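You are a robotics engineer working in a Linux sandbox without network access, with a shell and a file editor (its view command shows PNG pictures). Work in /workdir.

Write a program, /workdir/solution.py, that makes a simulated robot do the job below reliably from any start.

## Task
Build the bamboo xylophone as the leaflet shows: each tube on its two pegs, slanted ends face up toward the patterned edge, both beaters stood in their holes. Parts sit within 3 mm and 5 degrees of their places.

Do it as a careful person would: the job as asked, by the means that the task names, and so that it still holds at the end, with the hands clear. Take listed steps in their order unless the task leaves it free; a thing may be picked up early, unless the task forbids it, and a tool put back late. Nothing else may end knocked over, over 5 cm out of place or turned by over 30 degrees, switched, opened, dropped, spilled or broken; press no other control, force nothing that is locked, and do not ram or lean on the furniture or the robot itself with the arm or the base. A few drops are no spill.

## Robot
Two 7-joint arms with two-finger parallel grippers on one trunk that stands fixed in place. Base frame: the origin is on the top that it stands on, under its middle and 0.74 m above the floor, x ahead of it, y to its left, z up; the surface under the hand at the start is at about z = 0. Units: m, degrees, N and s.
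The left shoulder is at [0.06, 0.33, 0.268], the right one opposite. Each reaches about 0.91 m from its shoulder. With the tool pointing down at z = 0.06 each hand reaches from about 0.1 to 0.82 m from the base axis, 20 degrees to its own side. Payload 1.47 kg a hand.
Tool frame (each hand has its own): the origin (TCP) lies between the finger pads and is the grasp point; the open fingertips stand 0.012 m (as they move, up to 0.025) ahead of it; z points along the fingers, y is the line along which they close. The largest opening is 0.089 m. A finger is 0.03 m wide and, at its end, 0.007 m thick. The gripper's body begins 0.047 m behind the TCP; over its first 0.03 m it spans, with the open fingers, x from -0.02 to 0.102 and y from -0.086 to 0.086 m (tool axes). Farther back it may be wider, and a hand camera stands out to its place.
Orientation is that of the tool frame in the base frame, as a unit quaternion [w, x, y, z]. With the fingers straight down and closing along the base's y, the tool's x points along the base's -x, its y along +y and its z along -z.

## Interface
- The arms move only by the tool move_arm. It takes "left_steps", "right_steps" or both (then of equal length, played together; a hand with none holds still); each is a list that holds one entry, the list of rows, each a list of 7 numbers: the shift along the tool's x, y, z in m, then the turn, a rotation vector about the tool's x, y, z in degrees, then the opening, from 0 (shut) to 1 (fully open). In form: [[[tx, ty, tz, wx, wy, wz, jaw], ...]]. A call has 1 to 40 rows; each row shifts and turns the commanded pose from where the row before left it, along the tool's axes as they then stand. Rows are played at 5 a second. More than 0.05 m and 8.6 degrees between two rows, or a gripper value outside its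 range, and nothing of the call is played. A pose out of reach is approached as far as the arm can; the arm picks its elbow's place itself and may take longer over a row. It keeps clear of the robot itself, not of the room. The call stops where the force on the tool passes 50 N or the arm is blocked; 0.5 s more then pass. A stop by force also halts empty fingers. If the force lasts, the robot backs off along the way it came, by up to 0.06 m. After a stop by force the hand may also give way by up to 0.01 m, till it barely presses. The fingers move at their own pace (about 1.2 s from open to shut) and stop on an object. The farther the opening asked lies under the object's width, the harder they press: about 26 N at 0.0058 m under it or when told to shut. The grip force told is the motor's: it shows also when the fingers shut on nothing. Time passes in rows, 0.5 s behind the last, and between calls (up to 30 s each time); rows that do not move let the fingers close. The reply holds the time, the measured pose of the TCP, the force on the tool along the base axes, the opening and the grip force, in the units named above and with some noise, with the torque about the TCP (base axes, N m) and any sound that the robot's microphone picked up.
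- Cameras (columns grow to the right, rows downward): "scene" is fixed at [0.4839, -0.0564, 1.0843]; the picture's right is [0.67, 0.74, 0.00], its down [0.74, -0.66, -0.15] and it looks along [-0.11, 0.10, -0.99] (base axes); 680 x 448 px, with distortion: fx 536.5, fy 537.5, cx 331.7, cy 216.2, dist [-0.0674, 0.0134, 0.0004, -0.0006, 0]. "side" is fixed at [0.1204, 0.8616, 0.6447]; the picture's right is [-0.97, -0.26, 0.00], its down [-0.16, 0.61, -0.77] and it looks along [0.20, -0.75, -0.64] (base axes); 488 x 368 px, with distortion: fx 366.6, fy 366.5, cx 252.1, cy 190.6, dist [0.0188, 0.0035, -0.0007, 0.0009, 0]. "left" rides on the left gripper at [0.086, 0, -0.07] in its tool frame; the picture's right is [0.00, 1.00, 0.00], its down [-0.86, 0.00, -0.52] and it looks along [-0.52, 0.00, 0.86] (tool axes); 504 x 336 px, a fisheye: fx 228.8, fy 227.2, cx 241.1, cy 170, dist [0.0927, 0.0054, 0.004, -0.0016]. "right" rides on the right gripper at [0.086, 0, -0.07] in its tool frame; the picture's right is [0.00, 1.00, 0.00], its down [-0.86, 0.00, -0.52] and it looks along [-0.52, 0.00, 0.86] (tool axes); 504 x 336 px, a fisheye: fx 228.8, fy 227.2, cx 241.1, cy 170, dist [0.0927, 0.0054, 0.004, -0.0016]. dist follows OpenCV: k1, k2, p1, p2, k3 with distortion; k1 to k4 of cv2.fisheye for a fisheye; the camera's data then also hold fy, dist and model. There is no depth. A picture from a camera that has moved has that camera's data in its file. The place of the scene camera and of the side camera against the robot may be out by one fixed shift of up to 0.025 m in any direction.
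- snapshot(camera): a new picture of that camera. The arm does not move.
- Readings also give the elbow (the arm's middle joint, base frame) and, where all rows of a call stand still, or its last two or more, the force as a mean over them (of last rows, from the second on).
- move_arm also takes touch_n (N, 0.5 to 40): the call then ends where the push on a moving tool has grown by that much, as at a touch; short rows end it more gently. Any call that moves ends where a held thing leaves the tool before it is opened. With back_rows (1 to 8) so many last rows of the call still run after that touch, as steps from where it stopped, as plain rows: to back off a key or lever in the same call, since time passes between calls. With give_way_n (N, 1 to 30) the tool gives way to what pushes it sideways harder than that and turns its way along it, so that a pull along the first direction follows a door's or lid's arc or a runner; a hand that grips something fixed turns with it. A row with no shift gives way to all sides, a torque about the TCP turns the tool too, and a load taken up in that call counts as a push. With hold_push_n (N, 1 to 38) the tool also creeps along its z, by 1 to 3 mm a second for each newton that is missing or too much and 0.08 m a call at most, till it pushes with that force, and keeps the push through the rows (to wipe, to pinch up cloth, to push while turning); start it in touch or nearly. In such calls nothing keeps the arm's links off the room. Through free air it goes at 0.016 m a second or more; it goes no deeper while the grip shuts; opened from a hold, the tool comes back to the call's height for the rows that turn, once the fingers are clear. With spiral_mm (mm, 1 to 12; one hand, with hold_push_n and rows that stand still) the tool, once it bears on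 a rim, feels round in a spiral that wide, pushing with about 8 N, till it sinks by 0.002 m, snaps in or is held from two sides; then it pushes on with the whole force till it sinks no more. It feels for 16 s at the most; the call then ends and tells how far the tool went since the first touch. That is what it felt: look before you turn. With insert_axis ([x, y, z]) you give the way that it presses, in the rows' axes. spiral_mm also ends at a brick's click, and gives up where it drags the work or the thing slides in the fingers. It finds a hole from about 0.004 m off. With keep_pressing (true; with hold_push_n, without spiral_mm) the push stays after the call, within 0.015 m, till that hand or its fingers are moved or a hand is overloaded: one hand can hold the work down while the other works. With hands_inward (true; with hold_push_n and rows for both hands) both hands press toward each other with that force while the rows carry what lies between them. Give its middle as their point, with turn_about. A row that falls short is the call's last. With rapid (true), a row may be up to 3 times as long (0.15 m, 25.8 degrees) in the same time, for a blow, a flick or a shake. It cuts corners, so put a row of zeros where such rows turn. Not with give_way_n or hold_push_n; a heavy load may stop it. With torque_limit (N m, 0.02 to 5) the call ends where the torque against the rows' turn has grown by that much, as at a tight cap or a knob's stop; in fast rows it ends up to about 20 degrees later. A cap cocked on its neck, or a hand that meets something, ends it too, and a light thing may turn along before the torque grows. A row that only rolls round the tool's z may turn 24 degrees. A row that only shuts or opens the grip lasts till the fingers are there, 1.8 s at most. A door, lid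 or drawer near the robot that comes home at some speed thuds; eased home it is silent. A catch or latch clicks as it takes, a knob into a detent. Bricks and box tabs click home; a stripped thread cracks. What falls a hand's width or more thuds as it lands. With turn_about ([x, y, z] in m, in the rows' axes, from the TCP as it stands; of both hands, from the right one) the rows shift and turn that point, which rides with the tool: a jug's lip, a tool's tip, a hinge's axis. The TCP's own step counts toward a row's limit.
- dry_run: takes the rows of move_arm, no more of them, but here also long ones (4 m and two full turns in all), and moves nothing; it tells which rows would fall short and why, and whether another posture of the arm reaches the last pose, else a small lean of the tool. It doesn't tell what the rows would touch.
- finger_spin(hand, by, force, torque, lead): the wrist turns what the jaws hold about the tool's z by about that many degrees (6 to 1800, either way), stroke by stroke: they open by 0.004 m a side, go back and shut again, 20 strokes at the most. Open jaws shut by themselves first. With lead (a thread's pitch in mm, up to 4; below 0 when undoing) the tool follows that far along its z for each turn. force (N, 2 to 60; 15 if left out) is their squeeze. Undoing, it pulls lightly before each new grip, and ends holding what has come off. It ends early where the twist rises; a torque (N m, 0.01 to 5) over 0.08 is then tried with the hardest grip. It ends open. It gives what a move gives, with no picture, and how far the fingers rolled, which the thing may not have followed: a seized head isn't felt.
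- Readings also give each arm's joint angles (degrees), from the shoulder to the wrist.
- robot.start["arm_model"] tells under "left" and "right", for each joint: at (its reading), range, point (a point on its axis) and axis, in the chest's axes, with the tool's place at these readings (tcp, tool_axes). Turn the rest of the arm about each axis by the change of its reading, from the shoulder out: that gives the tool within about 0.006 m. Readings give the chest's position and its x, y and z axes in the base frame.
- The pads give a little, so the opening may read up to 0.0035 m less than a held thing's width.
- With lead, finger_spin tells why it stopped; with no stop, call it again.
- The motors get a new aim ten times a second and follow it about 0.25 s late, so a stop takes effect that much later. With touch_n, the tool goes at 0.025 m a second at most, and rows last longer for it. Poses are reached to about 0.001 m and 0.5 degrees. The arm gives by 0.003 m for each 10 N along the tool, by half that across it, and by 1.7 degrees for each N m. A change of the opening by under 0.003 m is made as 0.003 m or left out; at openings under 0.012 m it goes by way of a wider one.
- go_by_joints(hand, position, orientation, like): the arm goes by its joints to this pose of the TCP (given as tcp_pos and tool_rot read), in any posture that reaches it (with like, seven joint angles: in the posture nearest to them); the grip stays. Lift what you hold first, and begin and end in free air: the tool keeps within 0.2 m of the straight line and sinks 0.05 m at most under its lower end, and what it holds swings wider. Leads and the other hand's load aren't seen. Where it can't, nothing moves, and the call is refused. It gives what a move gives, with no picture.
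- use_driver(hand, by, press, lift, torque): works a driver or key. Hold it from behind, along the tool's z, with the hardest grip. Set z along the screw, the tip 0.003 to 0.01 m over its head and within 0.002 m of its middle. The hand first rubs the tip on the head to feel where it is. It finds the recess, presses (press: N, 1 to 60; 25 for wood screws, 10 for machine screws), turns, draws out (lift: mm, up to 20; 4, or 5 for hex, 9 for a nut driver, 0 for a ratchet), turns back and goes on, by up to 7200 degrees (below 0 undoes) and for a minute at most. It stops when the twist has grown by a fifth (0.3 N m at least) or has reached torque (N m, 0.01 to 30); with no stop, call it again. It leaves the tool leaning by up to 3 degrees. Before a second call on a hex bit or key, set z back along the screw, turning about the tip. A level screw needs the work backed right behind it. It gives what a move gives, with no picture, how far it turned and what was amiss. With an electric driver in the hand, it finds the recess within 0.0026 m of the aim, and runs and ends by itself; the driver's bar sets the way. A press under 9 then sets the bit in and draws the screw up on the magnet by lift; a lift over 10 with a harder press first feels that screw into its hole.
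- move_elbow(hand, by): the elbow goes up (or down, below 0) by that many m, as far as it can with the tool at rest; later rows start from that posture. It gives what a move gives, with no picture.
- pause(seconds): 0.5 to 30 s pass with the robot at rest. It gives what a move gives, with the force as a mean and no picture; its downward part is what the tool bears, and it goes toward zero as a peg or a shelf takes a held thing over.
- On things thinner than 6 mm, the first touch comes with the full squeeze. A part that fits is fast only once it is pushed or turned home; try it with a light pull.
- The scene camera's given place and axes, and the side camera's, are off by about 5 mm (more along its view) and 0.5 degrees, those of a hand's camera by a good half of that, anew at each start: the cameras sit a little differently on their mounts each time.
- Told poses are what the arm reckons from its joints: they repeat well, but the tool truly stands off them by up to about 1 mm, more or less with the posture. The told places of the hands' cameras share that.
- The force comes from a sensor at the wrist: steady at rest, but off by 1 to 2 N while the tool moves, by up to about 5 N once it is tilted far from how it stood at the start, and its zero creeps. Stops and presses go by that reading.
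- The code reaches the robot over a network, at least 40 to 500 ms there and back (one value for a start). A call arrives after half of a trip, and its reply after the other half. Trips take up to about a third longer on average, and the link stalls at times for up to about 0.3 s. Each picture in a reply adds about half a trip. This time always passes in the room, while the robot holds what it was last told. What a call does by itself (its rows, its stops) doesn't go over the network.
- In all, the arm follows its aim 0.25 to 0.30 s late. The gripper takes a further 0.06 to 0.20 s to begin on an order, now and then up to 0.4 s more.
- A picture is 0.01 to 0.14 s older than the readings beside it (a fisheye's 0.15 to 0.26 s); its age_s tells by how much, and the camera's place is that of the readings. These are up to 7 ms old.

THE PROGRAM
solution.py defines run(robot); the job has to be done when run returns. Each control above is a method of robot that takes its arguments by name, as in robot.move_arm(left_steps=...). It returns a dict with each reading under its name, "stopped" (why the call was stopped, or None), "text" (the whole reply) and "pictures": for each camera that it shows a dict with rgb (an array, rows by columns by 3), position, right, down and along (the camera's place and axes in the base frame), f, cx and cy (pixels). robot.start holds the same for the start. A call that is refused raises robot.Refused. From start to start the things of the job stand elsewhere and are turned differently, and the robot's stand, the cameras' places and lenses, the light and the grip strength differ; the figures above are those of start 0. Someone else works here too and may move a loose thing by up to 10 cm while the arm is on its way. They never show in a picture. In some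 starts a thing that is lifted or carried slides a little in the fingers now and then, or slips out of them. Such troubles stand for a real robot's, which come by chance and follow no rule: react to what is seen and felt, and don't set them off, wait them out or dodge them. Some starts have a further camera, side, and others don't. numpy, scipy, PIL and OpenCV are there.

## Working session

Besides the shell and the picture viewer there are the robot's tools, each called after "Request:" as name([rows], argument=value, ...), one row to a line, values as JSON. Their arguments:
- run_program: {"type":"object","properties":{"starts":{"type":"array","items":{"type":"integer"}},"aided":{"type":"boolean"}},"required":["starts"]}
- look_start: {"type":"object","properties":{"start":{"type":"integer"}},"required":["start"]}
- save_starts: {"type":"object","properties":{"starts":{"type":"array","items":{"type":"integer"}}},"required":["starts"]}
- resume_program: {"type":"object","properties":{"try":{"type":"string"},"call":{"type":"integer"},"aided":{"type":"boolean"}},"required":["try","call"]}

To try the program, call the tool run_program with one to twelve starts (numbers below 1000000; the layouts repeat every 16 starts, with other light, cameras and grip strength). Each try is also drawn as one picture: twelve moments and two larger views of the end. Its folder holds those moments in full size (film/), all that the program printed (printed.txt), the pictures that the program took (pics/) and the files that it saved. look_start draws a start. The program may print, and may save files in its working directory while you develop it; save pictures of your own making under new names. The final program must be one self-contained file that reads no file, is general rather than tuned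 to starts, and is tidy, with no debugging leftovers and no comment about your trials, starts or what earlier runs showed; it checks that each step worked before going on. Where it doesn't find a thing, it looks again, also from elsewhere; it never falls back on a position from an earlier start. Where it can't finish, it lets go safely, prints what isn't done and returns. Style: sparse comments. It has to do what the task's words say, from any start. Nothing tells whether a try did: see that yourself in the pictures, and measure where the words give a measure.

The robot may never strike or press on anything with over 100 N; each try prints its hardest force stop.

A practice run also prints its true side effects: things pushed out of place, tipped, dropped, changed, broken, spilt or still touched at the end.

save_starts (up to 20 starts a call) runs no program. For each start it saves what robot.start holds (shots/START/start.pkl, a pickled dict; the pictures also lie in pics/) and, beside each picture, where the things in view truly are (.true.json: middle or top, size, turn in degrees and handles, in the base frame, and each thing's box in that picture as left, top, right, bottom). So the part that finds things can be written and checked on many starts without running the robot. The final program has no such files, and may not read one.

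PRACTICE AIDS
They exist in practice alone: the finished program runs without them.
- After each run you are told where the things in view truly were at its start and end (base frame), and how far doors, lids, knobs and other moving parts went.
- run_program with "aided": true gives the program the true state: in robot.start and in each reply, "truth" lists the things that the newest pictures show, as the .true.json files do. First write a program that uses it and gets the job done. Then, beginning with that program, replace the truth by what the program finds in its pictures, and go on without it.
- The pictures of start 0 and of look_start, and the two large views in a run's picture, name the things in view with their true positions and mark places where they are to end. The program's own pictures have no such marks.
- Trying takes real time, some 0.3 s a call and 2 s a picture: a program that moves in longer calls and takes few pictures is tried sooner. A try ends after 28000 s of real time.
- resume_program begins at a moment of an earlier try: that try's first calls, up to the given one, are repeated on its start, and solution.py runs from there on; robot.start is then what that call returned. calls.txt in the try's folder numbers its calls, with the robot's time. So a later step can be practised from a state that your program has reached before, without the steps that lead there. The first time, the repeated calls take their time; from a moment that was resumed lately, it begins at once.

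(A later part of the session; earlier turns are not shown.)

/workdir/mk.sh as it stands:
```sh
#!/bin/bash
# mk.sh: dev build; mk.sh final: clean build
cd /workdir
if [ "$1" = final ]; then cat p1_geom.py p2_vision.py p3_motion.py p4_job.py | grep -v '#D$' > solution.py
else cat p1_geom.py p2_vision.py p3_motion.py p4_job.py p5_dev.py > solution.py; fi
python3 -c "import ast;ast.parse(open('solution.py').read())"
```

```bash
cd /workdir && cat p3_motion.py p5_dev.py
```

```text
# ---------------------------------------------------------------- moving

UPPER_ARM, FOREARM, HAND = np.array([[0.0525, 0, 0.293], [-0.0775, 0, 0.3426], [-0.076, 0, 0.2468]])
JOINT_LOW = np.array([-175, -116, -175, 35, -175, -95, -175])
JOINT_HIGH = np.array([175, 118, 175, 181, 175, 178, 175])
WIDEST = 0.089
TRAVEL_HEIGHT = 0.37
BODY_BOXES = np.array([[[-0.035, -0.055, -0.16], [0.035, 0.055, -0.047]], [[-0.057, -0.02, -0.125], [-0.03, 0.02, -0.082]],
                       [[0.076, -0.018, -0.1], [0.114, 0.018, -0.063]], [[0.035, -0.016, -0.128], [0.085, 0.016, -0.08]]])


class Setback(Exception):
    """A step did not go as planned."""


class Surprise(Exception):
    """A part lies another way than the plan took it to."""


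def about_z(angle):
    c, s, o = np.cos(angle), np.sin(angle), 0 * angle
    return np.stack([c, -s, o, s, c, o, o, o, o + 1], -1).reshape(np.shape(angle) + (3, 3))


def about_y(angle):
    c, s, o = np.cos(angle), np.sin(angle), 0 * angle
    return np.stack([c, o, s, o, o + 1, o, -s, o, c], -1).reshape(np.shape(angle) + (3, 3))


def line_of_poses(a, b, step, angle):
    vector = rotvec(inv(a) @ b)
    count = int(max(norm(b[:3, 3] - a[:3, 3]) / step, norm(vector) / angle)) + 1
    return [shift(t * (b - a)[:3, 3]) @ a @ turn(t * vector) for t in np.arange(1, count + 1) / count]


class Room:
    """Everything to keep clear of, as balls (rows of x, y, z and radius)."""

    def __init__(self, balls):
        self.balls, self.tree, self.wide = balls, cKDTree(balls[:, :3]), balls[balls[:, 3] > 0.03]

    def clearance(self, tool, opening, load=None):
        """The least gap to the hand and to the balls that it holds (given in the tool frame)."""
        boxes = np.vstack([finger_boxes(opening), BODY_BOXES])
        balls = self.balls[self.tree.query_ball_point(apply(tool, [0.02, 0, -0.07]), 0.24)]
        local = ((balls[:, :3] - tool[:3, 3]) @ tool[:3, :3])[:, None]
        gaps = norm(np.maximum(np.maximum(boxes[:, 0] - local, local - boxes[:, 1]), 0), axis=-1) - balls[:, 3:]
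        lowest = tool[2, 3] + (boxes * tool[2, :3]).min(1).sum(1).min()
        least = min(gaps.min(initial=0.1), lowest)
        if load is not None:
            load = np.c_[apply(tool, load[:, :3]), load[:, 3]]
            least = min(least, self.gaps(load).min(), (load[:, 2] - load[:, 3]).min())
        return least

    def gaps(self, balls):
        distance, near = self.tree.query(balls[:, :3], 6)
        wide = norm(balls[:, None, :3] - self.wide[:, :3], axis=-1) - self.wide[:, 3]
        return np.c_[distance - self.balls[near, 3], wide].min(1) - balls[:, 3]

    def spares(self, tool, elbow, wrist):
        """Whether the arm's links keep off the room (the robot keeps off itself)."""
        balls = self.balls[(self.balls[:, 2] > 0.05) & (self.balls[:, 3] < 0.03)]
        flange, top = apply(tool, [[0, 0, -0.17], [0, 0, -0.26]])
        for a, b, radius in ((flange, top, 0.047), (top, wrist, 0.055), (wrist, elbow, 0.07)):
            along = np.clip(dot(balls[:, :3] - a, b - a) / dot(b - a, b - a), 0, 1)[:, None]
            if (norm(a + along * (b - a) - balls[:, :3], axis=1) < radius + balls[:, 3]).any() or b[2] < radius + 0.01:
                return False
        return True


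class Arm:
    def __init__(self, robot, name):
        self.robot, self.name = robot, name
        self.side = 1 if name == 'left' else -1
        self.shoulder = np.array([0.06, 0.33 * self.side, 0.268])
        self.signs = np.array([-self.side, 1] * 3 + [-self.side])
        self.read(robot.start)
        self.aim, self.jaw, self.parked = self.pose, WIDEST, False
        picture = robot.start['pictures'][name]
        self.mount = inv(self.pose) @ frame(picture['position'], picture['right'], np.array(picture['along']))

    def read(self, reply):
        w, x, y, z = reply[self.name + '_tool_rot']
        self.pose = shift(reply[self.name + '_tcp_pos'])
        self.pose[:3, :3] = Rotation.from_quat([x, y, z, w]).as_matrix()
        self.joints = np.array(reply[self.name + '_joint angles'])
        self.opening = reply[self.name + '_gripper_width']
        self.force = np.array(reply[self.name + '_wrist_force'])
        self.reply = reply  #D
        return reply.get('stopped')

    def chain(self, joints):
        """The tool's pose, and each joint's axis and place."""
        angles = np.radians(joints) * self.signs
        turns = about_z(angles), about_y(angles)
        rotation, point, axes, points = np.eye(3), self.shoulder, [], []
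        for k, link in enumerate((0 * Z, 0 * Z, UPPER_ARM, FOREARM, 0 * Z, HAND, 0 * Z)):
            axes.append(rotation[:, 2 - k % 2] * self.signs[k])
            points.append(point)
            rotation = rotation @ turns[k % 2][k]
            point = point + rotation @ link
        pose = shift(point)
        pose[:3, :3] = rotation * (-1, -1, 1)
        return pose, np.array(axes), np.array(points)

    def postures(self, pose):
        """Joint angles that reach a pose, the most natural first."""
        q7 = np.radians(np.tile(np.arange(-174, 175, 1.0), 2))
        hand = pose[:3, :3] @ about_z(-q7 - np.pi)
        wrist = pose[:3, 3] - hand @ HAND - self.shoulder
        upper, fore = norm(UPPER_ARM), norm(FOREARM)
        with np.errstate(invalid='ignore'):
            q4 = np.arccos((dot(wrist, wrist) - upper ** 2 - fore ** 2) / (2 * upper * fore))
            q4 += np.arctan2(UPPER_ARM[0], UPPER_ARM[2]) - np.arctan2(FOREARM[0], FOREARM[2])
            a, b = about_y(-q4) @ UPPER_ARM + FOREARM, np.einsum('nji,nj->ni', hand, wrist)
            q5 = np.arcsin(-b[:, 1] / a[:, 0])
        q5[len(q5) // 2:] = np.pi - q5[len(q5) // 2:]
        q6 = np.arctan2(a[:, 0] * np.cos(q5), a[:, 2]) - np.arctan2(b[:, 0], b[:, 2])
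        r = hand @ about_y(-q6) @ about_z(-q5) @ about_y(-q4)
        q = np.c_[np.arctan2(r[:, 1, 2], r[:, 0, 2]), np.arccos(np.clip(r[:, 2, 2], -1, 1)),
                  np.arctan2(r[:, 2, 1], -r[:, 2, 0]), q4, q5, q6, q7]
        q = wrap(np.degrees(np.vstack([q, q * (1, -1, 1, 1, 1, 1, 1) + np.pi * np.array([1, 0, 1, 0, 0, 0, 0])])) * self.signs)
        q = q[(np.minimum(q - JOINT_LOW, JOINT_HIGH - q) > 2).all(1) & (abs(q[:, [2, 4]]) < 90).all(1)]
        return q[np.argsort(self.strain(q))]

    @staticmethod
    def strain(joints):
        margin = np.minimum(joints - JOINT_LOW, JOINT_HIGH - joints)
        return (np.maximum(20 - margin, 0) ** 2).sum(-1) / 100 + (joints[..., 2] / 60) ** 2 + (joints[..., 4] / 60) ** 2

    def crowding(self, pose):
        """A cost for coming close to the other arm's shoulder."""
        return 60 * max(0.2 - norm((apply(pose, -0.12 * Z) - self.shoulder * (1, -1, 1))[:2]), 0)

    def follow(self, joints, poses, room):
        """The joint angles after the tool has passed through these poses, or None if the arm can't do that."""
        last = self.chain(joints)[0]
        for waypoint in poses:
            for pose in line_of_poses(last, waypoint, 0.04, 12):
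                for attempt in range(6):
                    tool, axes, points = self.chain(joints)
                    error = np.r_[(pose - tool)[:3, 3], np.radians(rotvec(pose @ inv(tool)))]
                    if norm(error) < 0.003:
                        break
                    joints = joints + np.degrees(np.linalg.pinv(np.c_[np.cross(axes, tool[:3, 3] - points), axes].T) @ error)
                if attempt == 5 or (np.minimum(joints - JOINT_LOW, JOINT_HIGH - joints) < 2).any():
                    return None
                if not room.spares(tool, points[3], points[4]):
                    return None
            last = waypoint
        return joints

    def rows(self, poses, step, angle):
        rows, last = [], self.aim
        for waypoint in poses:
            for pose in line_of_poses(last, waypoint, step, angle):
                change = inv(last) @ pose
                rows.append([float(v) for v in (*change[:3, 3], *rotvec(change), self.jaw / WIDEST)])
                last = pose
        return rows

    def can_follow(self, poses):
        try:
            text = self.robot.dry_run(**{self.name + '_steps': [self.rows(poses, 1, 90)]})['text']
        except self.robot.Refused as refusal:
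            text = str(refusal)
        if 'every row is in reach' not in text: print('   dry run:', text[:400])  #D
        return 'every row is in reach' in text

    def play(self, rows, **options):
        self.parked = False
        return self.read(self.robot.move_arm(**{self.name + '_steps': [rows]}, **options))

    def move(self, poses, step=0.035, **options):
        """Goes through the poses in straight lines; returns why it stopped short, if it did."""
        rows, stopped = self.rows(poses, step, 7), None
        for first in range(0, len(rows), 40):
            stopped = stopped or self.play(rows[first:first + 40], **options)
        distance, angle = gap(self.pose, poses[-1])
        MOVES.append((self.name, self.aim, poses[-1], self.pose, stopped, options))  #D
        if (distance > 0.002 or angle > 1) and not options.get('touch_n') == 3: print('   off', show(inv(poses[-1]) @ self.pose), stopped and stopped[:200])  #D
        if not stopped and (distance > 0.012 or angle > 5):
            stopped = 'it fell short'
        self.aim = self.pose if stopped or distance > 0.002 or angle > 1.2 else poses[-1]
        return stopped

    def go(self, poses, **options):
        stopped = self.move(poses, **options)
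        if stopped:
            raise Setback(f'the {self.name} arm stopped: {stopped}')

    def jump(self, pose, joints=None, halve=True):
        """Goes by the joints, which is safe only at the travel height."""
        joints = next(iter(self.postures(pose)), None) if joints is None else joints
        if joints is None:
            return False
        x, y, z, w = Rotation.from_matrix(pose[:3, :3]).as_quat().tolist()
        try:
            reply = self.robot.go_by_joints(hand=self.name, position=pose[:3, 3].tolist(), orientation=[w, x, y, z], like=joints.tolist())
        except self.robot.Refused as refusal:
            print('   refused', show(pose), joints, refusal)  #D
            middle = (self.joints + joints) / 2
            halfway = self.chain(middle)[0]
            halfway[2, 3] = max(halfway[2, 3], TRAVEL_HEIGHT)
            return halve and self.jump(halfway, middle, False) and self.jump(pose, joints, False)
        stopped = self.read(reply)
        self.aim, self.parked = self.pose if stopped or gap(pose, self.pose)[0] > 0.003 else pose, False
        return not stopped

    def grip(self, opening):
        if opening != self.jaw:
            self.jaw = opening
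            self.play(self.rows([self.aim], 1, 1))

    def look(self):
        self.read(self.robot.pause(seconds=0.5))
        picture = self.robot.snapshot(camera=self.name)['pictures'][self.name]
        record(self, picture)  #D
        return View(picture, self.pose, self.opening, self.mount)


def find_routes(arm, joints, room, start, end, opening, load=None):
    """Yields ways from one tool pose to another, low and short ones first, each with the joint angles at its end."""
    least = np.clip(min(room.clearance(pose, opening, load) for pose in (start, end)) - 0.001, -0.002, 0.001)
    a, b = start[:3, 3], end[:3, 3]
    levels = np.unique(np.r_[a[2], b[2], np.arange(min(a[2], b[2]) + 0.025, 0.42, 0.025)])
    swing = wrap(heading(end) - heading(start))
    aside = unit(np.cross(b - a, Z))
    high_ways = []
    for detour, yaw in product((0, 0.07, -0.07, 0.15, -0.15), (swing, swing - 360 * np.sign(swing))):
        lean = rotvec(inv(turn(Z * yaw) @ start) @ end)
        count = int(max((norm(b - a) + 2 * abs(detour)) / 0.025, abs(yaw) / 10, norm(lean) / 8)) + 1
        track = [shift((a + t * (b - a) + np.sin(np.pi * t) * detour * aside) * (1, 1, 0)) @ turn(Z * yaw * t) @ shift(-a) @ start @ turn(t * lean)
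                 for t in np.linspace(0, 1, count + 1)]
        if arm.follow(joints, [shift((a[2] + k / count * (b - a)[2]) * Z) @ pose for k, pose in enumerate(track)], NO_ROOM) is None:
            continue
        margins = np.minimum(least + 0.006 * np.minimum(np.arange(count + 1), np.arange(count, -1, -1)), 0.014)
        free = np.array([[room.clearance(shift(z * Z) @ pose, opening, load) for z in levels] for pose in track]) >= margins[:, None]
        poses = [shift(levels[level] * Z) @ track[k] for k, level in lowest_way(free, levels, *np.searchsorted(levels, (a[2], b[2])))]
        last = arm.follow(joints, poses, room) if poses else None
        if last is not None:
            top = max(pose[2, 3] for pose in poses)
            if top < max(a[2], b[2]) + 0.12:
                yield poses, last
            else:
                high_ways.append((top, poses, last))
    for _, poses, last in sorted(high_ways, key=lambda way: way[0]):
        yield poses, last


def lowest_way(free, levels, first, last):
    """The lowest way through a table of free places (along the track by height), as pairs of indices."""
    ways = {first: (0, [])}
    for k, column in enumerate(free):
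        runs = np.cumsum(~column)
        reached = {}
        for level in np.flatnonzero(column):
            options = [(cost + 3 * abs(levels[level] - levels[old]) + levels[level], way + [(k, old)] + [(k, level)] * int(old != level))
                       for old, (cost, way) in ways.items() if column[old] and runs[old] == runs[level]]
            if options:
                reached[level] = min(options)
        ways = reached
    return ways[last][1] if last in ways else []


NO_ROOM = Room(np.zeros((0, 4)))



import pickle, traceback, time, base64
np.set_printoptions(precision=2, suppress=True, linewidth=170)
LOG, MOVES, JOB, STATES, TRUTH = [], [], [], {}, []
RESUME = globals().get('RESUME')
def show(pose):
    return np.r_[pose[:3, 3] * 1000, Rotation.from_matrix(pose[:3, :3]).as_euler('ZYX', degrees=True)]
def everything(j):
    return [j.board, j.stand] + j.parts
def pose_of(t):
    return None if t.base is not None and t.base.place is None else t.pose
def record(arm, picture):
    p = dict(picture); p.update(name=arm.name, pose={arm.name: (arm.pose[:3, 3], arm.pose[:3, :3])}, width={arm.name: arm.opening}, mount=arm.mount)
    j = JOB[0]
    p['parts'] = {t.name: pose_of(t) for t in everything(j)}; p['holding'] = j.hold and j.hold.pose; p['aim'] = arm.aim; p['truth'] = list(TRUTH)
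    p['bases'] = {t.name: t.base and t.base.name for t in everything(j)}
    print('   [pic %d c%d t=%.0f]' % (len(LOG), arm.robot.count, arm.reply['t']), end='')
    LOG.append(p)
def state(j):
    h = j.hold
    return dict(parts={t.name: (t.place, t.base and t.base.name) for t in everything(j)}, seen={t.name: t.last_seen for t in everything(j)},
                hold=h and dict(part=h.part.name, arm=h.arm.name, grasp=dict(vars(h.grasp)), origin=(h.origin[0], h.origin[1] and h.origin[1].name), pivot=h.pivot, pose=h.pose),
                arms=[(a.mount, a.aim, a.jaw, a.parked) for a in j.arms], surveys=j.surveys)
class Counting:
    def __init__(self, robot):
        self.robot, self.count, self.start, self.Refused = robot, RESUME['call'] if RESUME else 0, robot.start, robot.Refused
    def __getattr__(self, name):
        def call(**kw):
            if JOB and hasattr(JOB[0], 'hold'): STATES[self.count] = state(JOB[0])
            self.count += 1
            reply = getattr(self.robot, name)(**kw)
            if name == 'snapshot' and reply.get('truth'):
                j = JOB[0]; truth = reply['truth']; truth = truth['things'] if isinstance(truth, dict) else truth
                TRUTH[:] = truth
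            return reply
        return call
_run, _init = run, Job.__init__
def _new(self, robot):
    JOB.append(self)
    if RESUME:
        robot.start = dict(robot.pause(seconds=0.5)); robot.start['pictures'] = {n: dict(position=[0, 0, 0], right=[1, 0, 0], along=[0, 0, 1]) for n in ('left', 'right')}
    _init(self, robot)
    if RESUME:
        names = {t.name: t for t in everything(self)}
        for n, (place, base) in sorted(RESUME['parts'].items(), key=lambda i: i[1][1] is not None): names[n].put(place, names.get(base))
        for n, p in RESUME.get('seen', {}).items(): names[n].last_seen = p
        for a, (a.mount, aim, a.jaw, a.parked) in zip(self.arms, RESUME['arms']): a.aim = aim if gap(aim, a.pose)[0] < 0.002 else a.pose
        self.fixed, self.calibrated, self.surveys = RESUME['fixed'], True, RESUME.get('surveys', 1)
        h = RESUME.get('hold')
        if h:
            self.hold = H = Hold.__new__(Hold); H.grasp = Grasp.__new__(Grasp); vars(H.grasp).update(h['grasp'])
            H.part, H.arm, H.pivot, H.pose = names[h['part']], self.arms[h['arm'] == 'left'], h['pivot'], h['pose']
            H.origin = h['origin'][0], names.get(h['origin'][1])
        self.names = names
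        if 'TEST' in globals(): TEST(self)
Job.__init__ = _new
def run(robot):
    import io, contextlib
    out = io.StringIO(); t0 = time.process_time(); robot = Counting(robot)
    with contextlib.redirect_stdout(out):
        try:
            _run(robot)
        except SystemExit:
            pass
        except Exception:
            traceback.print_exc(file=out)
    STATES[robot.count] = state(JOB[0]); STATES['fixed'] = JOB[0].fixed
    open('dev.txt', 'w').write(out.getvalue())
    pickle.dump(LOG, open('log.pkl', 'wb')); pickle.dump(MOVES, open('moves.pkl', 'wb')); pickle.dump(STATES, open('states.pkl', 'wb'))
    lines = [l[:150] for l in out.getvalue().splitlines() if not l.startswith((' ', '=='))]
    print('\n'.join(lines[-8:])); print('cpu', round(time.process_time() - t0), 'pics', len(LOG))
```

```bash
cd /workdir && ./mk.sh && cat p1_geom.py
```

```text
"""Builds the bamboo xylophone: two trestles, eight tubes and two beaters, guided by the hand cameras."""
from contextlib import suppress
from copy import copy
from itertools import islice, product

import cv2
import numpy as np
from numpy.linalg import inv, norm
from scipy.spatial import cKDTree
from scipy.spatial.transform import Rotation

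# Lengths are in m and angles in degrees; a pose is a 4 x 4 matrix.
X, Y, Z = np.eye(3)
TABLE = np.array([[-0.05, -0.9], [0.75, 0.9]])
RANDOM = np.random.default_rng(0)


def unit(v):
    return v / np.maximum(norm(v, axis=-1, keepdims=True), 1e-12)


def dot(a, b):
    return (a * b).sum(-1)


def shift(vector):
    pose = np.zeros(np.shape(vector)[:-1] + (4, 4)) + np.eye(4)
    pose[..., :3, 3] = vector
    return pose


def turn(vector):
    pose = np.zeros(np.shape(vector)[:-1] + (4, 4)) + np.eye(4)
    pose[..., :3, :3] = Rotation.from_rotvec(vector, degrees=True).as_matrix()
    return pose


def frame(origin, x, z):
    z = unit(z)
    y = unit(np.cross(z, x))
    pose = shift(origin)
    pose[:3, :3] = np.c_[np.cross(y, z), y, z]
    return pose


def apply(pose, points):
    return np.asarray(points) @ pose[:3, :3].T + pose[:3, 3]


def rotvec(pose):
    return Rotation.from_matrix(pose[:3, :3]).as_rotvec(degrees=True)


def heading(pose):
    """The turn about the vertical, read from the x axis or, if that stands upright, from the y axis."""
    if abs(pose[2, 0]) < 0.9:
        return np.degrees(np.arctan2(pose[1, 0], pose[0, 0]))
    return np.degrees(np.arctan2(-pose[0, 1], pose[1, 1]))


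def tilt(pose):
    return np.degrees(np.arccos(np.clip(pose[2, 2], -1, 1)))


def wrap(angle):
    return (angle + 180) % 360 - 180


def gap(a, b):
    return norm(a[:3, 3] - b[:3, 3]), norm(rotvec(inv(a) @ b))


def grid(*axes):
    return np.stack(np.meshgrid(*axes, indexing='ij'), -1).reshape(-1, len(axes)).astype(float)


def between(a, b, step):
    count = max(int(np.ceil(norm(np.subtract(b, a)) / step)), 1)
    return np.array(a) + (np.arange(count)[:, None] + 0.5) / count * np.subtract(b, a)


def downward(position, yaw, pitch=0):
    """A tool pose with the fingers down and the camera on the side that yaw points away from."""
    return shift(position) @ turn(Z * yaw) @ turn(Y * (180 - pitch))


# ---------------------------------------------------------------- the parts

# Against the table's grey: log brightness, log red / green, log green / blue, and their spreads.
COLOURS = {
    'pink': (0.24, 0.34, -0.21, 0.35, 0.13, 0.11), 'purple': (-0.30, 0.34, -0.69, 0.4, 0.14, 0.17),
    'blue': (-0.34, -0.42, -0.58, 0.4, 0.16, 0.16), 'teal': (-0.32, -0.76, -0.08, 0.4, 0.22, 0.12),
    'green': (-0.39, -0.57, 0.43, 0.4, 0.18, 0.16), 'yellow': (0.09, 0.09, 0.80, 0.35, 0.11, 0.17),
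    'orange': (-0.21, 0.48, 0.56, 0.35, 0.11, 0.14), 'red': (-0.50, 0.97, 0.03, 0.4, 0.2, 0.12),
    'bamboo': (0.05, 0.10, 0.27, 0.28, 0.08, 0.09), 'rail': (-0.65, 0.24, 0.21, 0.3, 0.1, 0.1),
    'board': (-0.62, 0.28, -0.01, 0.28, 0.16, 0.07), 'dark': (-1.25, 0.04, 0.05, 0.35, 0.1, 0.12),
    'grey': (-0.05, 0.0, 0.0, 0.35, 0.06, 0.06), 'hole': (-1.7, 0.1, 0.15, 0.55, 0.5, 0.5)}
NAMES = list(COLOURS)
PALETTE = np.array(list(COLOURS.values()))

TUBE_RADIUS, BORE = 0.009, 0.0065
SLANT, SLANT_START = 1.2, -0.0065
BOARD_TOP = 0.018
LEG_HOLES = [[(-0.06955, side * 0.03135), (0.06955, side * 0.04778)] for side in (1, -1)]
BEATER_HOLES = [(-0.127, 0.025), (-0.127, -0.025)]
STAND_TRESTLES, STAND_BEATERS = ([(x, 0.024), (x, -0.024)] for x in (0.0135, -0.1115))
PEG_X = (np.arange(8) - 3.5) * 0.0282
PEG_TIP = 0.0775 + 0.008 * np.arange(8)
CUSHION = 0.0569 + 0.008 * np.arange(8)
RAIL = 0.0768
TRESTLE_FOOT = 0.006
BEATER_FOOT, BEATER_HEAD = 0.004, 0.1131
LEAFLET_FOOT, LEAFLET_TOP = np.array([[0, -0.0965, 0], [0, 0.054, 0.263]])


class Shape:
    """A part's model: outlines to fit, coloured spots to search for, and balls to keep clear of."""

    def __init__(self, centre, colour=None, spine=X):
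        self.centre, self.colour, self.spine = centre, colour, unit(spine)
        self.rods, self.marks, self.spots, self.balls = np.zeros((0, 8)), np.zeros((0, 17)), np.zeros((0, 5)), np.zeros((0, 4))

    def add(self, table, *columns):
        count = len(columns[0])
        columns = [np.broadcast_to(c, (count, 3) if np.ndim(c) else (count, 1)) for c in columns]
        setattr(self, table, np.vstack([getattr(self, table), np.hstack(columns)]))

    def spot(self, points, colour, weight):
        self.add('spots', np.reshape(points, (-1, 3)), NAMES.index(colour), weight / (np.size(points) / 3))

    def mark(self, points, along, out, colour, face, other=0 * Z, group=0):
        """An edge with the colour inside it. It shows where just one of its two faces does."""
        self.add('marks', points, along, out, face, other, NAMES.index(colour), group)

    def rod(self, a, b, radius, colour):
        self.add('rods', [a], b, radius, NAMES.index(colour))
        self.add('balls', between(a, b, max(radius, 0.006)), radius)

    def rim(self, centre, axis, radius, colour, kind, count=16, group=0):
        angle = (np.arange(count)[:, None] + 0.5) * 2 * np.pi / count
        side = unit(np.cross(axis, Y))
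        radial = np.cos(angle) * side + np.sin(angle) * np.cross(axis, side)
        out, face, other = {'hole': (radial, axis, 0 * Z), 'paint': (axis, radial, 0 * Z),
                            'end': (axis + radial, axis, radial)}[kind]
        self.mark(centre + radius * radial, np.cross(axis, radial), out, colour, face, other, group)

    def slab(self, half_x, half_y, colour):
        for out, along, far, half in ((X, Y, half_x, half_y), (Y, X, half_y, half_x)):
            for side in (1, -1):
                middle = side * far * out + BOARD_TOP * Z
                edge = between(middle - (half - 0.005) * along, middle + (half - 0.005) * along, 0.008)
                self.mark(edge, along, side * out, colour, Z, side * out)
                self.spot(edge[::3] - side * 0.007 * out, colour, 0.15)
                self.spot(edge[::3] + side * 0.022 * out, colour, -0.2)
        self.spot(grid(np.linspace(-0.7, 0.7, 5) * half_x, [-half_y / 2, 0, half_y / 2], [BOARD_TOP]), colour, 0.4)
        self.add('balls', grid(*[np.linspace(0.008 - h, h - 0.008, int(h / 0.007)) for h in (half_x, half_y)], [0.009]), 0.009)


def board_shape():
    shape = Shape(BOARD_TOP * Z, 'board')
    shape.slab(0.14, 0.075, 'board')
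    for hole, radius in zip(LEG_HOLES[0] + LEG_HOLES[1] + BEATER_HOLES, [0.0046] * 4 + [0.0037] * 2):
        shape.rim(np.r_[hole, BOARD_TOP], Z, radius, 'hole', 'hole', group=1)
    return shape


def stand_shape():
    shape = Shape(BOARD_TOP * Z, 'bamboo')
    shape.slab(0.125, 0.0425, 'bamboo')
    return shape


def trestle_shape():
    """x runs from the low end to the high one; z = 0 is the table when the trestle is seated."""
    slope = X + Z * 8 / 28.2
    shape = Shape(RAIL * Z, 'rail', slope)
    ends = RAIL * Z - 0.1078 * slope, RAIL * Z + 0.1078 * slope
    shape.rod(*ends, 0.0058, 'rail')
    for end, side in zip(ends, (-1, 1)):
        shape.rim(end, unit(side * slope), 0.0058, 'rail', 'end', 12)
    for x in (-0.07, 0.07):
        shape.rod((x, 0, BOARD_TOP + 0.004), RAIL * Z + x * slope - 0.008 * Z, 0.0063, 'rail')
        shape.add('balls', [(x, 0, TRESTLE_FOOT + 0.004), (x, 0, BOARD_TOP)], 0.004)
        shape.spot(between((x, 0, 0.025), RAIL * Z + x * slope, 0.02), 'rail', 0.05)
    for x, top, tip in zip(PEG_X, CUSHION, PEG_TIP):
        shape.rod((x, 0, top + 0.002), (x, 0, tip - 0.003), 0.002, 'bamboo')
        shape.rim(np.array([x, 0, top]), Z, 0.0053, 'dark', 'end', 16, group=1)
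        shape.rim(np.array([x, 0, tip - 0.0008]), Z, 0.0008, 'bamboo', 'end', 12, group=2)
        shape.spot([x, 0, top - 0.002], 'dark', 0.03)
        shape.spot([x, 0, tip - 0.008], 'bamboo', 0.02)
    middle = between(*ends, 0.01)
    shape.spot(middle, 'rail', 0.7)
    shape.spot(np.vstack([middle[::2] + 0.014 * Y, middle[::2] - 0.014 * Y]), 'rail', -0.5)
    shape.spot([ends[0] - 0.012 * slope, ends[1] + 0.012 * slope], 'rail', -0.1)
    shape.feet = grid([-0.07, 0.07], [0], [TRESTLE_FOOT])
    return shape


def head_shape():
    shape = Shape(BEATER_HEAD * Z, 'red', Z)
    shape.rod((BEATER_HEAD - 0.005) * Z, (BEATER_HEAD + 0.005) * Z, 0.0079, 'red')
    for side in (1, -1):
        shape.rim((BEATER_HEAD + side * 0.0058) * Z, side * Z, 0.0079, 'red', 'end', 24, group=1)
    return shape


def beater_shape():
    shape = head_shape()
    shape.rod((BEATER_FOOT + 0.003) * Z, (BEATER_HEAD - 0.006) * Z, 0.003, 'bamboo')
    shape.rim((BEATER_FOOT + 0.0018) * Z, -Z, 0.0027, 'bamboo', 'end', 12, group=2)
    shape.spot(grid([-0.003, 0.003], [-0.003, 0.003], [BEATER_HEAD]), 'red', 0.6)
    shape.spot(grid([-0.015, 0.015], [-0.015, 0.015], [BEATER_HEAD]), 'red', -1)
    stick = between(0.022 * Z, 0.1 * Z, 0.008)
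    shape.spot(stick, 'bamboo', 0.6)
    shape.spot(stick[::2, None] + grid([-0.006, 0.006], [-0.006, 0.006], [0]), 'bamboo', -0.5)
    shape.feet = np.array([BEATER_FOOT * Z])
    return shape


def tube_shape(index):
    """x points to the slanted end and z to the side that its cut faces."""
    colour, r, band = NAMES[index], TUBE_RADIUS, 0.013
    shape = Shape(0 * Z, colour)
    half = 0.055 + 0.006 * index
    holes = np.array([X, -X]) * (0.0281 + 0.00328 * index)
    shape.rod(-half * X, -band * X, r, 'bamboo')
    shape.rod(-band * X, band * X, r, colour)
    shape.rod(band * X, (half - 0.016) * X, r, 'bamboo')
    shape.add('balls', [(half - 0.008) * X], r)
    for side in (1, -1):
        shape.rim(side * band * X, side * X, r, colour, 'paint', 24)
    shape.rim(-half * X, -X, r, 'bamboo', 'end', 24, group=2)

    angle = (np.arange(16) + 0.5) * np.pi / 8
    c, s = np.cos(angle), np.sin(angle)
    for hole, side in product(holes, (1, -1)):
        z = side * np.sqrt(r ** 2 - (0.0026 * s) ** 2)
        shape.mark(hole + np.c_[0.0026 * c, 0.0026 * s, z], np.c_[-s, c, 0 * c], np.c_[c, s, 0 * c], 'hole', side * Z, group=1)

    angle = (np.arange(32) + 0.5) * np.pi / 16
    radial = np.c_[0 * angle, np.cos(angle), np.sin(angle)]
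    cut = np.where(radial[:, 2:] * r > SLANT_START, unit(X + SLANT * Z), X)
    edge = r * radial + X * (half - SLANT * np.maximum(r * radial[:, 2:] - SLANT_START, 0))
    shape.mark(edge, np.cross(cut, radial), cut + radial, 'bamboo', cut, radial, group=2)
    cut, radial = cut[radial[:, 2] > 0.2], radial[radial[:, 2] > 0.2]
    edge = BORE * radial + X * (half - SLANT * (BORE * radial[:, 2:] - SLANT_START))
    shape.mark(edge, np.cross(cut, radial), radial - SLANT * X * radial[:, 2:], 'hole', cut, group=2)

    body = np.vstack([between(side * 0.018 * X, side * (half - 0.012) * X, 0.012) for side in (1, -1)])
    shape.spot(grid([-0.009, 0, 0.009], [-0.005, 0.005], [0.003]), colour, 0.5)
    shape.spot(np.vstack([body + 0.005 * Y, body - 0.005 * Y]), 'bamboo', 0.5)
    shape.spot(grid([-0.019, 0.019], [0], [0.003]), colour, -0.3)
    shape.spot(grid([0], [-0.014, 0.014], [0]), colour, -0.3)
    shape.spot(np.vstack([body + 0.014 * Y, body - 0.014 * Y]), 'bamboo', -0.3)
    shape.feet = holes - r * Z
    return shape


def leaflet_shape():
    """A sheet that leans on two struts over a base plate. It is only an obstacle."""
    shape = Shape(0 * Z)
    foot, top, half = LEAFLET_FOOT, LEAFLET_TOP, 0.21 * X
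    edges = [(foot - half, foot + half, 0)]
    for far, group in ((top, 0), (-foot, 1)):
        edges += [(far - half, far + half, group), (foot - half, far - half, group), (foot + half, far + half, group)]
    for a, b, group in edges:
        shape.mark(np.linspace(a, b, 12)[1:-1], unit(b - a), 0 * Z, 'grey', unit(np.cross(X, top - foot)), group=group)
    for u, v in grid(np.linspace(-1, 1, 22), np.linspace(0, 1, 16)):
        shape.add('balls', [u * half + foot + v * (top - foot)], 0.017)
    for side, y, z in grid([-1, 1], np.arange(-0.08, 0.08, 0.02), np.arange(0, 0.19, 0.02)):
        if z <= min(1.75 * (y - foot[1]), 3 * (0.08 - y)):
            shape.add('balls', [(side * 0.128, y, z)], 0.017)
    return shape


def combined(base, members):
    """One shape to search for, made of a base and the parts on it (pairs of shape and pose on the base)."""
    shape = Shape(base.centre, base.colour)
    shape.spots = np.vstack([base.spots] + [np.c_[apply(pose, s.spots[:, :3]), s.spots[:, 3:]] * (1, 1, 1, 1, 0.3) for s, pose in members])
    shape.spots[:, 4] /= 1 + 0.3 * len(members)
    return shape
```

```bash
cd /workdir && cat p2_vision.py
```

```text
# ---------------------------------------------------------------- seeing

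def segment_gap(a, b, c, d):
    """Least distances between the segments a-b and c-d."""
    u, v, w = b - a, d - c, a - c
    uu, vv, uv, uw, vw = dot(u, u), dot(v, v), dot(u, v), dot(u, w), dot(v, w)
    s = np.clip((uv * vw - vv * uw) / np.maximum(uu * vv - uv ** 2, 1e-14), 0, 1)
    t = np.clip((uv * s + vw) / vv, 0, 1)
    s = np.clip((uv * t - uw) / uu, 0, 1)
    return norm(w + s[..., None] * u - t[..., None] * v, axis=-1)


def fingertip(opening):
    """How far the fingertips stand ahead of the TCP."""
    return np.interp(opening, [0, 0.018, 0.03, 0.05, 0.07, 0.089], [0.0244, 0.0253, 0.0248, 0.0227, 0.0185, 0.012])


def finger_boxes(opening):
    """Fingers and their links in the tool frame, as rows of low and high corner."""
    inner, tip = opening / 2, fingertip(opening)
    boxes = np.array([[[-0.015, inner, tip - 0.009], [0.015, inner + 0.007, tip]],
                      [[-0.015, inner, tip - 0.041], [0.015, inner + 0.0135, tip - 0.009]],
                      [[-0.013, inner, tip - 0.055], [0.013, inner + 0.022, tip - 0.041]],
                      [[-0.013, 0.006, tip - 0.063], [0.013, inner + 0.036, tip - 0.055]],
                      [[-0.013, 0.006, -0.08], [0.013, min(inner + 0.052, 0.088), tip - 0.063]]])
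    return np.vstack([boxes, np.sort(boxes * (1, -1, 1), axis=1)])


def tones(rgb):
    level = np.log((np.maximum(rgb, 0) + 0.08) / 1.08)
    return np.stack([level.mean(-1), level[..., 0] - level[..., 1], level[..., 1] - level[..., 2]], -1)


def misfit(tone, colour):
    return (((tone - PALETTE[colour, :3]) / PALETTE[colour, 3:]) ** 2).sum(-1)


class View:
    """One picture of a hand camera, white balanced on the table."""

    def __init__(self, picture, tool, opening, mount):
        self.lens = {key: np.array(picture[key], float) for key in ('f', 'fy', 'cx', 'cy', 'dist')}
        self.tool, self.opening = tool, opening
        self.remount(mount)
        self.rgb = cv2.GaussianBlur(np.asarray(picture['rgb'], np.float32), (0, 0), 0.6)
        self.rgb /= self.white()
        self.odds = None

    def remount(self, mount):
        self.camera = self.tool @ mount
        self.eye = self.camera[:3, 3]

    def white(self):
        points = grid(np.arange(0.05, 0.5, 0.01), np.arange(-0.6, 0.6, 0.01), [0])
        seen = self.read(self.rgb, points[self.open_to(points)])
        if len(seen) < 50:
            seen = self.rgb[:200:4, ::4].reshape(-1, 3)
        tone = tones(seen / np.percentile(seen, 75))
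        seen = seen[(norm(tone[:, 1:], axis=1) < 0.22) & (tone[:, 0] > -0.7)]
        for width in (0.2, 0.1):
            if len(seen) < 20:
                return np.median(self.rgb, (0, 1))
            white = np.median(seen, 0)
            seen = seen[norm(tones(seen / white) * (0.4, 1, 1), axis=1) < width]
        return white

    def project(self, points):
        x, y, z = np.moveaxis((points - self.eye) @ self.camera[:3, :3], -1, 0)
        r = np.hypot(x, y)
        angle = np.arctan2(r, z)
        scale = angle * np.polyval(np.r_[self.lens['dist'][::-1], 1], np.minimum(angle, 1.4) ** 2) / np.maximum(r, 1e-9)
        return self.lens['f'] * scale * x + self.lens['cx'], self.lens['fy'] * scale * y + self.lens['cy']

    def read(self, image, points):
        u, v = self.project(points)
        u, v = np.clip(u, 0, image.shape[1] - 1.001), np.clip(v, 0, image.shape[0] - 1.001)
        i, j = v.astype(int), u.astype(int)
        a, b = (v - i)[..., None], (u - j)[..., None]
        return (image[i, j] * (1 - b) + image[i, j + 1] * b) * (1 - a) + (image[i + 1, j] * (1 - b) + image[i + 1, j + 1] * b) * a

    def open_to(self, points):
        """Which points lie in the picture and are not behind the fingers."""
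        u, v = self.project(points)
        if not hasattr(self, 'mask'):
            self.mask = np.zeros(self.rgb.shape[:2], np.uint8)
            self.mask[4:-16, 4:-4] = 1
            rows, columns = np.indices(self.mask.shape)
            self.mask[np.hypot(columns - self.lens['cx'], rows - self.lens['cy']) > 1.15 * self.lens['f']] = 0
            for box in finger_boxes(self.opening):
                corners = grid(*box.T)
                edges = np.vstack([corners + t * (corners[k] - corners) for k in range(8) for t in (0, 0.25, 0.5)])
                hull = cv2.convexHull(np.int32(np.c_[self.project(apply(self.tool, edges))].round()))
                cv2.fillConvexPoly(self.mask, hull, 0)
                cv2.polylines(self.mask, [hull], True, 0, 5)
        height, width = self.mask.shape
        return self.mask[np.clip(v, 0, height - 1).astype(int), np.clip(u, 0, width - 1).astype(int)] > 0

    def colours(self):
        """For each pixel, how likely each colour is."""
        if self.odds is None:
            tone = tones(self.rgb)
            odds = np.stack([np.exp(-0.5 * misfit(tone, k)) for k in range(NAMES.index('hole'))], -1)
            self.odds = np.float32(odds / (odds.sum(-1, keepdims=True) + 0.004))
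        return self.odds

    def ignoring(self, rods):
        """A copy in which these rods have no colour."""
        view, kept = copy(self), np.ones(self.rgb.shape[:2], np.uint8)
        for rod in rods:
            for point in between(rod[:3], rod[3:6], 0.004):
                radius = (rod[6] + 0.002) * self.lens['f'] / norm(point - self.eye) + 1.5
                cv2.circle(kept, [int(round(value)) for value in self.project(point)], int(radius), 0, -1)
        view.odds = self.colours() * kept[..., None]
        return view

    def outline(self, shape, pose, others):
        """Points on the edges that a part shows, with the direction across each, its colour and its group."""
        eye = apply(inv(pose), self.eye)
        point, along, out, face, other = np.split(shape.marks[:, :15], 5, axis=1)
        sight = unit(eye - point)
        shown = (dot(face, sight) > np.where(other.any(1), 0, 0.3)) != (dot(other, sight) > 0)
        rows = [np.c_[point, along, out, shape.marks[:, 15:]][shown]]
        for rod in shape.rods:
            axis, radius = unit(rod[3:6] - rod[:3]), rod[6]
            middle = between(rod[:3], rod[3:6], 0.004)
            across = eye - rod[:3] - dot(eye - rod[:3], axis) * axis
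            if norm(across) > 0.2 * norm(eye - middle.mean(0)):
                lean = radius / norm(across)
                for side in (1, -1):
                    out = side * np.cross(axis, unit(across)) * np.sqrt(max(1 - lean ** 2, 0)) + lean * unit(across)
                    rows.append(np.c_[middle + radius * out, np.tile(np.r_[axis, out, rod[7], 0], (len(middle), 1))])
        rows = np.vstack(rows)
        point, along, out = apply(pose, rows[:, :3]), rows[:, 3:6] @ pose[:3, :3].T, rows[:, 6:9] @ pose[:3, :3].T
        sight = unit(self.eye - point)
        across = np.cross(along, sight)
        shown = self.open_to(point) & (norm(across, axis=1) > 0.3 * norm(along, axis=1))
        for rods, skip, margin in ((placed_rods(shape, pose), 0.012, -0.0015), (others, 0, 0.001)):
            near = (point + skip * sight)[shown, None]
            shown[shown] = (segment_gap(near, self.eye, rods[:, :3], rods[:, 3:6]) > rods[:, 6] + margin).all(1)
        across = unit(across) * np.sign(dot(across, out))[:, None]
        return point[shown], across[shown], rows[shown, 9].astype(int), rows[shown, 10].astype(int)

    def edges(self, point, across, colour, reach):
        """How many pixels outward the edge of that colour lies from each point (NaN if there is none)."""
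        pixel = norm(point - self.eye, axis=1) / self.lens['f']
        steps = np.arange(-reach - 2, reach + 2.1, 0.5)
        rgb = self.read(self.rgb, point[:, None] + steps[:, None] * (pixel[:, None] * across)[:, None])
        mix = rgb @ np.array([[0.1, 1, 0], [0.2, -1, 1], [0.05, 0, -1]])
        slope = norm(mix[:, 6:-2] - mix[:, 2:-6], axis=-1)
        wrong = np.sqrt(misfit(tones(rgb), colour[:, None]))
        inside, outside = np.minimum(wrong[:, :-8], wrong[:, 1:-7]), np.maximum(wrong[:, 8:], wrong[:, 7:-1])
        worth = np.sqrt(slope) * np.clip(outside - inside, 0, 1.5) / (1 + (inside / 2.5) ** 4) / (1 + (steps[4:-4] / reach) ** 2)
        peak = (slope[:, 1:-1] >= slope[:, :-2]) & (slope[:, 1:-1] > slope[:, 2:]) & (slope[:, 1:-1] > 0.025)
        rows, best = np.arange(len(point)), np.argmax(worth[:, 1:-1] * peak, 1) + 1
        a, b, c = slope[rows, best - 1], slope[rows, best], slope[rows, best + 1]
        offset = steps[best + 4] + 0.25 * (a - c) / np.minimum(a - 2 * b + c, -1e-9)
        return np.where(peak[rows, best - 1] & (worth[rows, best] > 0.04), offset, np.nan), pixel


NO_RODS = np.zeros((0, 8))


def placed_rods(shape, pose):
    return np.c_[apply(pose, shape.rods[:, :3]), apply(pose, shape.rods[:, 3:6]), shape.rods[:, 6:]]


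def solve(slopes, offsets, spreads, start, noise):
    """Robust least squares for a step; each unknown already lies `start` from where it is expected."""
    step = np.zeros(len(spreads))
    for width in (4, 2, 1, 0.6, 0.6):
        weight = 1 / (1 + ((offsets - slopes @ step) / width) ** 2) ** 2 / noise ** 2
        step = np.linalg.solve(slopes.T @ (slopes * weight[:, None]) + np.diag(1 / spreads ** 2),
                               slopes.T @ (weight * offsets) - start / spreads ** 2)
    return step, offsets - slopes @ step


def measure(view, shape, pose, others, reach, pivot):
    """Edge offsets, how they change as the part moves about a pivot and with each colour's bias, and their groups."""
    point, across, colour, group = view.outline(shape, pose, others)
    offset, pixel = view.edges(point, across, colour, reach)
    local, across = apply(inv(pivot), point), across @ pivot[:3, :3]
    slopes = np.c_[across, np.radians(np.cross(local, across))] / pixel[:, None]
    return offset, slopes, np.eye(len(NAMES))[colour], group


def nudged(pose, pivot, step):
    return pose @ pivot @ shift(step[:3]) @ turn(step[3:6]) @ inv(pivot)


def fit(shape, pose, views, spreads, others=NO_RODS, members=(), pivot=None, reaches=(9, 5, 3, 2, 2)):
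    """The pose at which a part's edges meet those in the pictures, and the share found of each group of edges.

    The spreads (mm and degrees) say how far off the given pose may be, in the axes of the pivot, a frame on the part.
    Members are shapes with their poses on the part.
    """
    pivot = shift(shape.centre) if pivot is None else pivot
    spreads = np.r_[np.array(spreads[:3]) / 1000, spreads[3:], [0.2] * len(NAMES)]
    moved, pieces = np.zeros(len(spreads)), [(shape, np.eye(4)), *members]
    for reach in reaches:
        rods = [placed_rods(piece, pose @ place) for piece, place in pieces]
        data = [measure(view, piece, pose @ place, np.vstack([others] + rods[:k] + rods[k + 1:]), reach, pose @ pivot)
                for view in views for k, (piece, place) in enumerate(pieces)]
        offset, slopes, biases, group = map(np.concatenate, zip(*data))
        found = ~np.isnan(offset)
        step, rest = solve(np.c_[slopes, biases][found], offset[found], spreads, moved, max(0.5, 0.05 * found.sum() ** 0.5))
        moved[:6] += step[:6]
        pose = nudged(pose, pivot, step)
    found[found] = abs(rest) < 0.9
    return pose, np.array([found[group == g].sum() / ((group == g).sum() + 3) for g in range(3)])


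def track(shape, starts, views, spreads, others=NO_RODS, pivot=None):
    """Fits a part from each start until it stays put. The first start wins unless another fits clearly better."""
    fits = []
    for pose in starts:
        for _ in range(5):
            last, (pose, found) = pose, fit(shape, pose, views, spreads, others, pivot=pivot)
            if abs(apply(pose - last, shape.balls[:, :3])).max() < 0.001:
                break
        fits.append((found[0] * (1 + found[2]) + found[1] + 0.15 * (not fits), pose, found))
    return max(fits, key=lambda item: item[0])[1:]


def centres(shape, poses):
    return poses[..., :3, :3] @ shape.centre + poses[..., :3, 3]


def twists(shape, rolls):
    """Turns of a part about its long axis, as it lies and end for end."""
    flips = np.eye(4), turn(Y * 180)
    return [shift(shape.centre) @ flip @ turn(shape.spine * roll) @ shift(-shape.centre) for flip in flips for roll in rolls]


def odds_at(points, colours, views):
    """How likely it is that each row of points has these colours; near views count most."""
    total, count = np.zeros(points.shape[:2]), np.full(points.shape[:2], 1e-3)
    for view in views:
        near = view.open_to(points[:, ::5]).any(1)
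        u, v = view.project(points[near])
        odds = view.colours()
        i, j = np.clip(v + 0.5, 0, odds.shape[0] - 1).astype(int), np.clip(u + 0.5, 0, odds.shape[1] - 1).astype(int)
        sure = view.mask[i, j] / dot(points[near] - view.eye, points[near] - view.eye) ** 2
        total[near] += sure * odds[i, j, colours]
        count[near] += sure
    return total / count


def likeness(shape, poses, views):
    """How well the colours in the pictures agree with the part at each of these poses."""
    scores = [[]]
    for batch in np.array_split(poses, len(poses) // 4000 + 1):
        points = shape.spots[:, :3] @ batch[:, :3, :3].transpose(0, 2, 1) + batch[:, None, :3, 3]
        scores.append(odds_at(points, shape.spots[:, 3].astype(int), views) @ shape.spots[:, 4])
    return np.concatenate(scores)


def coloured_points(colour, views, heights, step):
    points = grid(*[np.arange(low, high, step) for low, high in TABLE.T], heights)
    return points[odds_at(points[:, None], NAMES.index(colour), views)[:, 0] > 0.25]


def best_places(shape, views, poses, spreads):
    """The three likeliest places near these poses, best first, with their scores."""
    scores, found = likeness(shape, poses, views), []
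    while len(found) < 6 and scores.max(initial=0) > 0.1:
        pose = poses[np.argmax(scores)]
        scores[norm(centres(shape, poses) - centres(shape, pose), axis=1) < 0.025] = 0
        for size in (1, 1, 0.5, 0.5, 0.25, 0.25):
            steps, middle = RANDOM.normal(size=(250, 6)) * spreads * size, centres(shape, pose)
            trials = np.r_[[pose], shift(middle + steps[:, :3]) @ turn(steps[:, 3:]) @ shift(-middle) @ pose]
            if spreads[2]:
                trials = np.r_[trials, pose @ twists(shape, range(0, 360, 10))]
            score = likeness(shape, trials, views)
            pose = trials[np.argmax(score)]
        found.append((score.max(), pose))
    return sorted(found, key=lambda item: -item[0])[:3]


def search_level(shape, views, height, step):
    """Searches for a part that lies level with its centre at a known height."""
    seeds = coloured_points(shape.colour, views, [height], step)
    poses = shift(seeds)[:, None] @ turn(grid([0], [0], range(0, 360, 10))) @ shift(-shape.centre)
    return best_places(shape, views, poses.reshape(-1, 4, 4), np.array([step, step, 0, 0, 0, 6]))


def search_fallen(shape, views, others, near, radius, count=60000):
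    """Searches for a part in any attitude, most closely around a point. The others are the rods of the known parts."""
    views = [view.ignoring(others[others[:, 7] == NAMES.index(shape.colour)]) for view in views]
    seeds = coloured_points(shape.colour, views, np.arange(0.007, 0.15, 0.006), 0.006)
    if not len(seeds):
        return []
    weight = 1 / (1 + (norm((seeds - near)[:, :2], axis=1) / radius) ** 4)
    seeds = RANDOM.choice(seeds, count, p=weight / weight.sum())
    yaw, roll = RANDOM.uniform(-180, 180, (2, count, 1))
    pitch = RANDOM.normal(size=(count, 1)) * RANDOM.choice([3, 15, 60], (count, 1))
    level = inv(frame(shape.centre, shape.spine, np.cross(shape.spine, Y)))
    poses = shift(seeds) @ turn(Z * yaw) @ turn(Y * pitch) @ turn(X * roll) @ level
    return best_places(shape, views, poses, np.array([0.004] * 3 + [4] * 3))


def calibrate(shape, pose, mount, groups):
    """How a hand camera truly sits on its mount, from views of one flat thing that lies on the table.

    The views of a group differ only in the wrist's roll, so they share the arm's own small error.
    """
    spreads = np.r_[0.01, 0.01, 0.0002, 0.03, 0.03, 5, [0.003] * 3, [0.4] * 3, [0.2] * len(NAMES),
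                    np.tile([0.0006] * 3 + [0.1] * 3, len(groups))]
    moved, pivot = np.zeros(len(spreads)), shift(shape.centre)
    for reach in (9, 6, 4, 2, 2, 2):
        offsets, rows = [], []
        for k, group in enumerate(groups):
            seen = nudged(pose, pivot, moved[-6 * len(groups):][6 * k:])
            for view in group:
                view.remount(mount)
                offset, slopes, biases, _ = measure(view, shape, seen, NO_RODS, reach, seen @ pivot)
                relative = inv(view.camera) @ seen @ pivot
                push, twist = slopes[:, :3] @ relative[:3, :3].T, slopes[:, 3:] @ relative[:3, :3].T
                offsets.append(offset)
                rows.append(np.c_[slopes, -push, -twist - np.radians(np.cross(relative[:3, 3], push)), biases,
                                  np.kron(np.eye(len(groups))[k], slopes)])
        offset, rows = np.concatenate(offsets), np.vstack(rows)
        found = ~np.isnan(offset)
        step, rest = solve(rows[found], offset[found], spreads, moved, 0.2)
        step[12:12 + len(NAMES)] = 0
        moved += step
        pose, mount = nudged(pose, pivot, step), mount @ shift(step[6:9]) @ turn(step[9:12])
    print('   groups', (moved[-6 * len(groups):].reshape(-1, 6) * ([1000] * 3 + [1] * 3))[-2:].ravel(), np.median(abs(rest)))  #D
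    return mount, pose, (abs(rest) < 0.6).sum() / max(len(offset), 1)


def contrast(shape, poses, views):
    """How sharply the brightness changes across a leaflet's edges at each of these poses. Its plate shows only from behind."""
    rotations, plate = poses[:, :3, :3].transpose(0, 2, 1), shape.marks[:, 16] > 0
    points, along = shape.marks[:, :3] @ rotations + poses[:, None, :3, 3], shape.marks[:, 3:6] @ rotations
    total, count = np.zeros((2, *points.shape[:2]))
    for view in views:
        level = np.log(view.rgb.mean(-1, keepdims=True) + 0.1)
        facing = dot(shape.marks[:1, 9:12] @ rotations, unit(view.eye - points[:, :1]))
        seen = view.open_to(points) & np.where(plate, facing < 0.05, abs(facing) > 0.08)
        point, sight = points[seen], points[seen] - view.eye
        step = 2 * np.maximum(norm(sight, axis=1, keepdims=True), 0.5) / view.lens['f']
        across = step * unit(np.cross(along[seen], sight))
        change = [abs(view.read(level, point + d) - view.read(level, point - d))[:, 0] for d in (across, np.cross(across, unit(sight)))]
        total[seen] += np.clip((change[0] - 2 * change[1]) / 0.1, 0, 1)
        count[seen] += 1
    total, count = (values.reshape(len(poses), 7, 10).sum(2) for values in (total, count))
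    weight = np.where(plate[::10], 0.6 * count / (count + 5), 1)
    return np.exp(dot(weight, np.log(total / (count + 2) + 0.03)) / weight.sum(1))


def straight_lines(view, height, cell=0.002):
    """The ends of the long straight lines in a picture, supposing that they lie at this height."""
    corner = np.array([0, view.eye[1] - 0.45, height])
    points = corner + cell * grid(range(375), range(450), [0])
    flat = np.clip(150 * view.read(view.rgb, points).mean(-1), 0, 255).reshape(375, 450)
    lines = cv2.createLineSegmentDetector().detect(np.uint8(flat.T))[0]
    lines = [] if lines is None else corner + cell * lines.reshape(-1, 2, 2) @ np.eye(2, 3)
    return [(a, b) for a, b in lines if 0.1 < norm(b - a) < 0.44 and view.open_to((a + b) / 2)]


def find_leaflets(shape, views):
    """Each long straight line is tried as a leaflet's top edge and as its foot."""
    poses, found, leaflets = [], [], []
    for view, edge, side in product(views, (LEAFLET_TOP, LEAFLET_FOOT), (1, -1)):
        for a, b in straight_lines(view, edge[2]):
            slides = np.arange(norm(b - a) / 2 - 0.22, 0.22 - norm(b - a) / 2, 0.008)[:, None]
            poses += [pose for pose in frame((a + b) / 2, side * (b - a), Z) @ shift(slides * X - edge) if 0.15 < pose[0, 3] < 0.8]
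    poses, steps = np.reshape(poses, (-1, 4, 4)), grid(*[(0, 1, -1)] * 3)
    scores = np.concatenate([contrast(shape, batch, views) for batch in np.array_split(poses, len(poses) // 3000 + 1)])
    while len(found) < 30 and scores.max(initial=0) > 0.15:
        pose = poses[np.argmax(scores)]
        scores[norm((poses - pose)[:, :2].reshape(-1, 8), axis=1) < 0.06] = 0
        for size in (2, 1, 1, 0.5):
            trials = pose @ shift(size * steps * (0.003, 0.002, 0)) @ turn(size * steps * (0, 0, 0.6))
            score = contrast(shape, trials, views)
            pose = trials[np.argmax(score)]
        found.append((score.max(), pose))
    for score, pose in sorted(found, key=lambda item: -item[0]):
        if all(gap(pose, other)[0] > 0.4 for other in leaflets): print('   leaflet', round(score, 2), show(pose))  #D
        if score > 0.42 and all(gap(pose, other)[0] > 0.4 for other in leaflets):
            leaflets.append(pose)
    return leaflets
```

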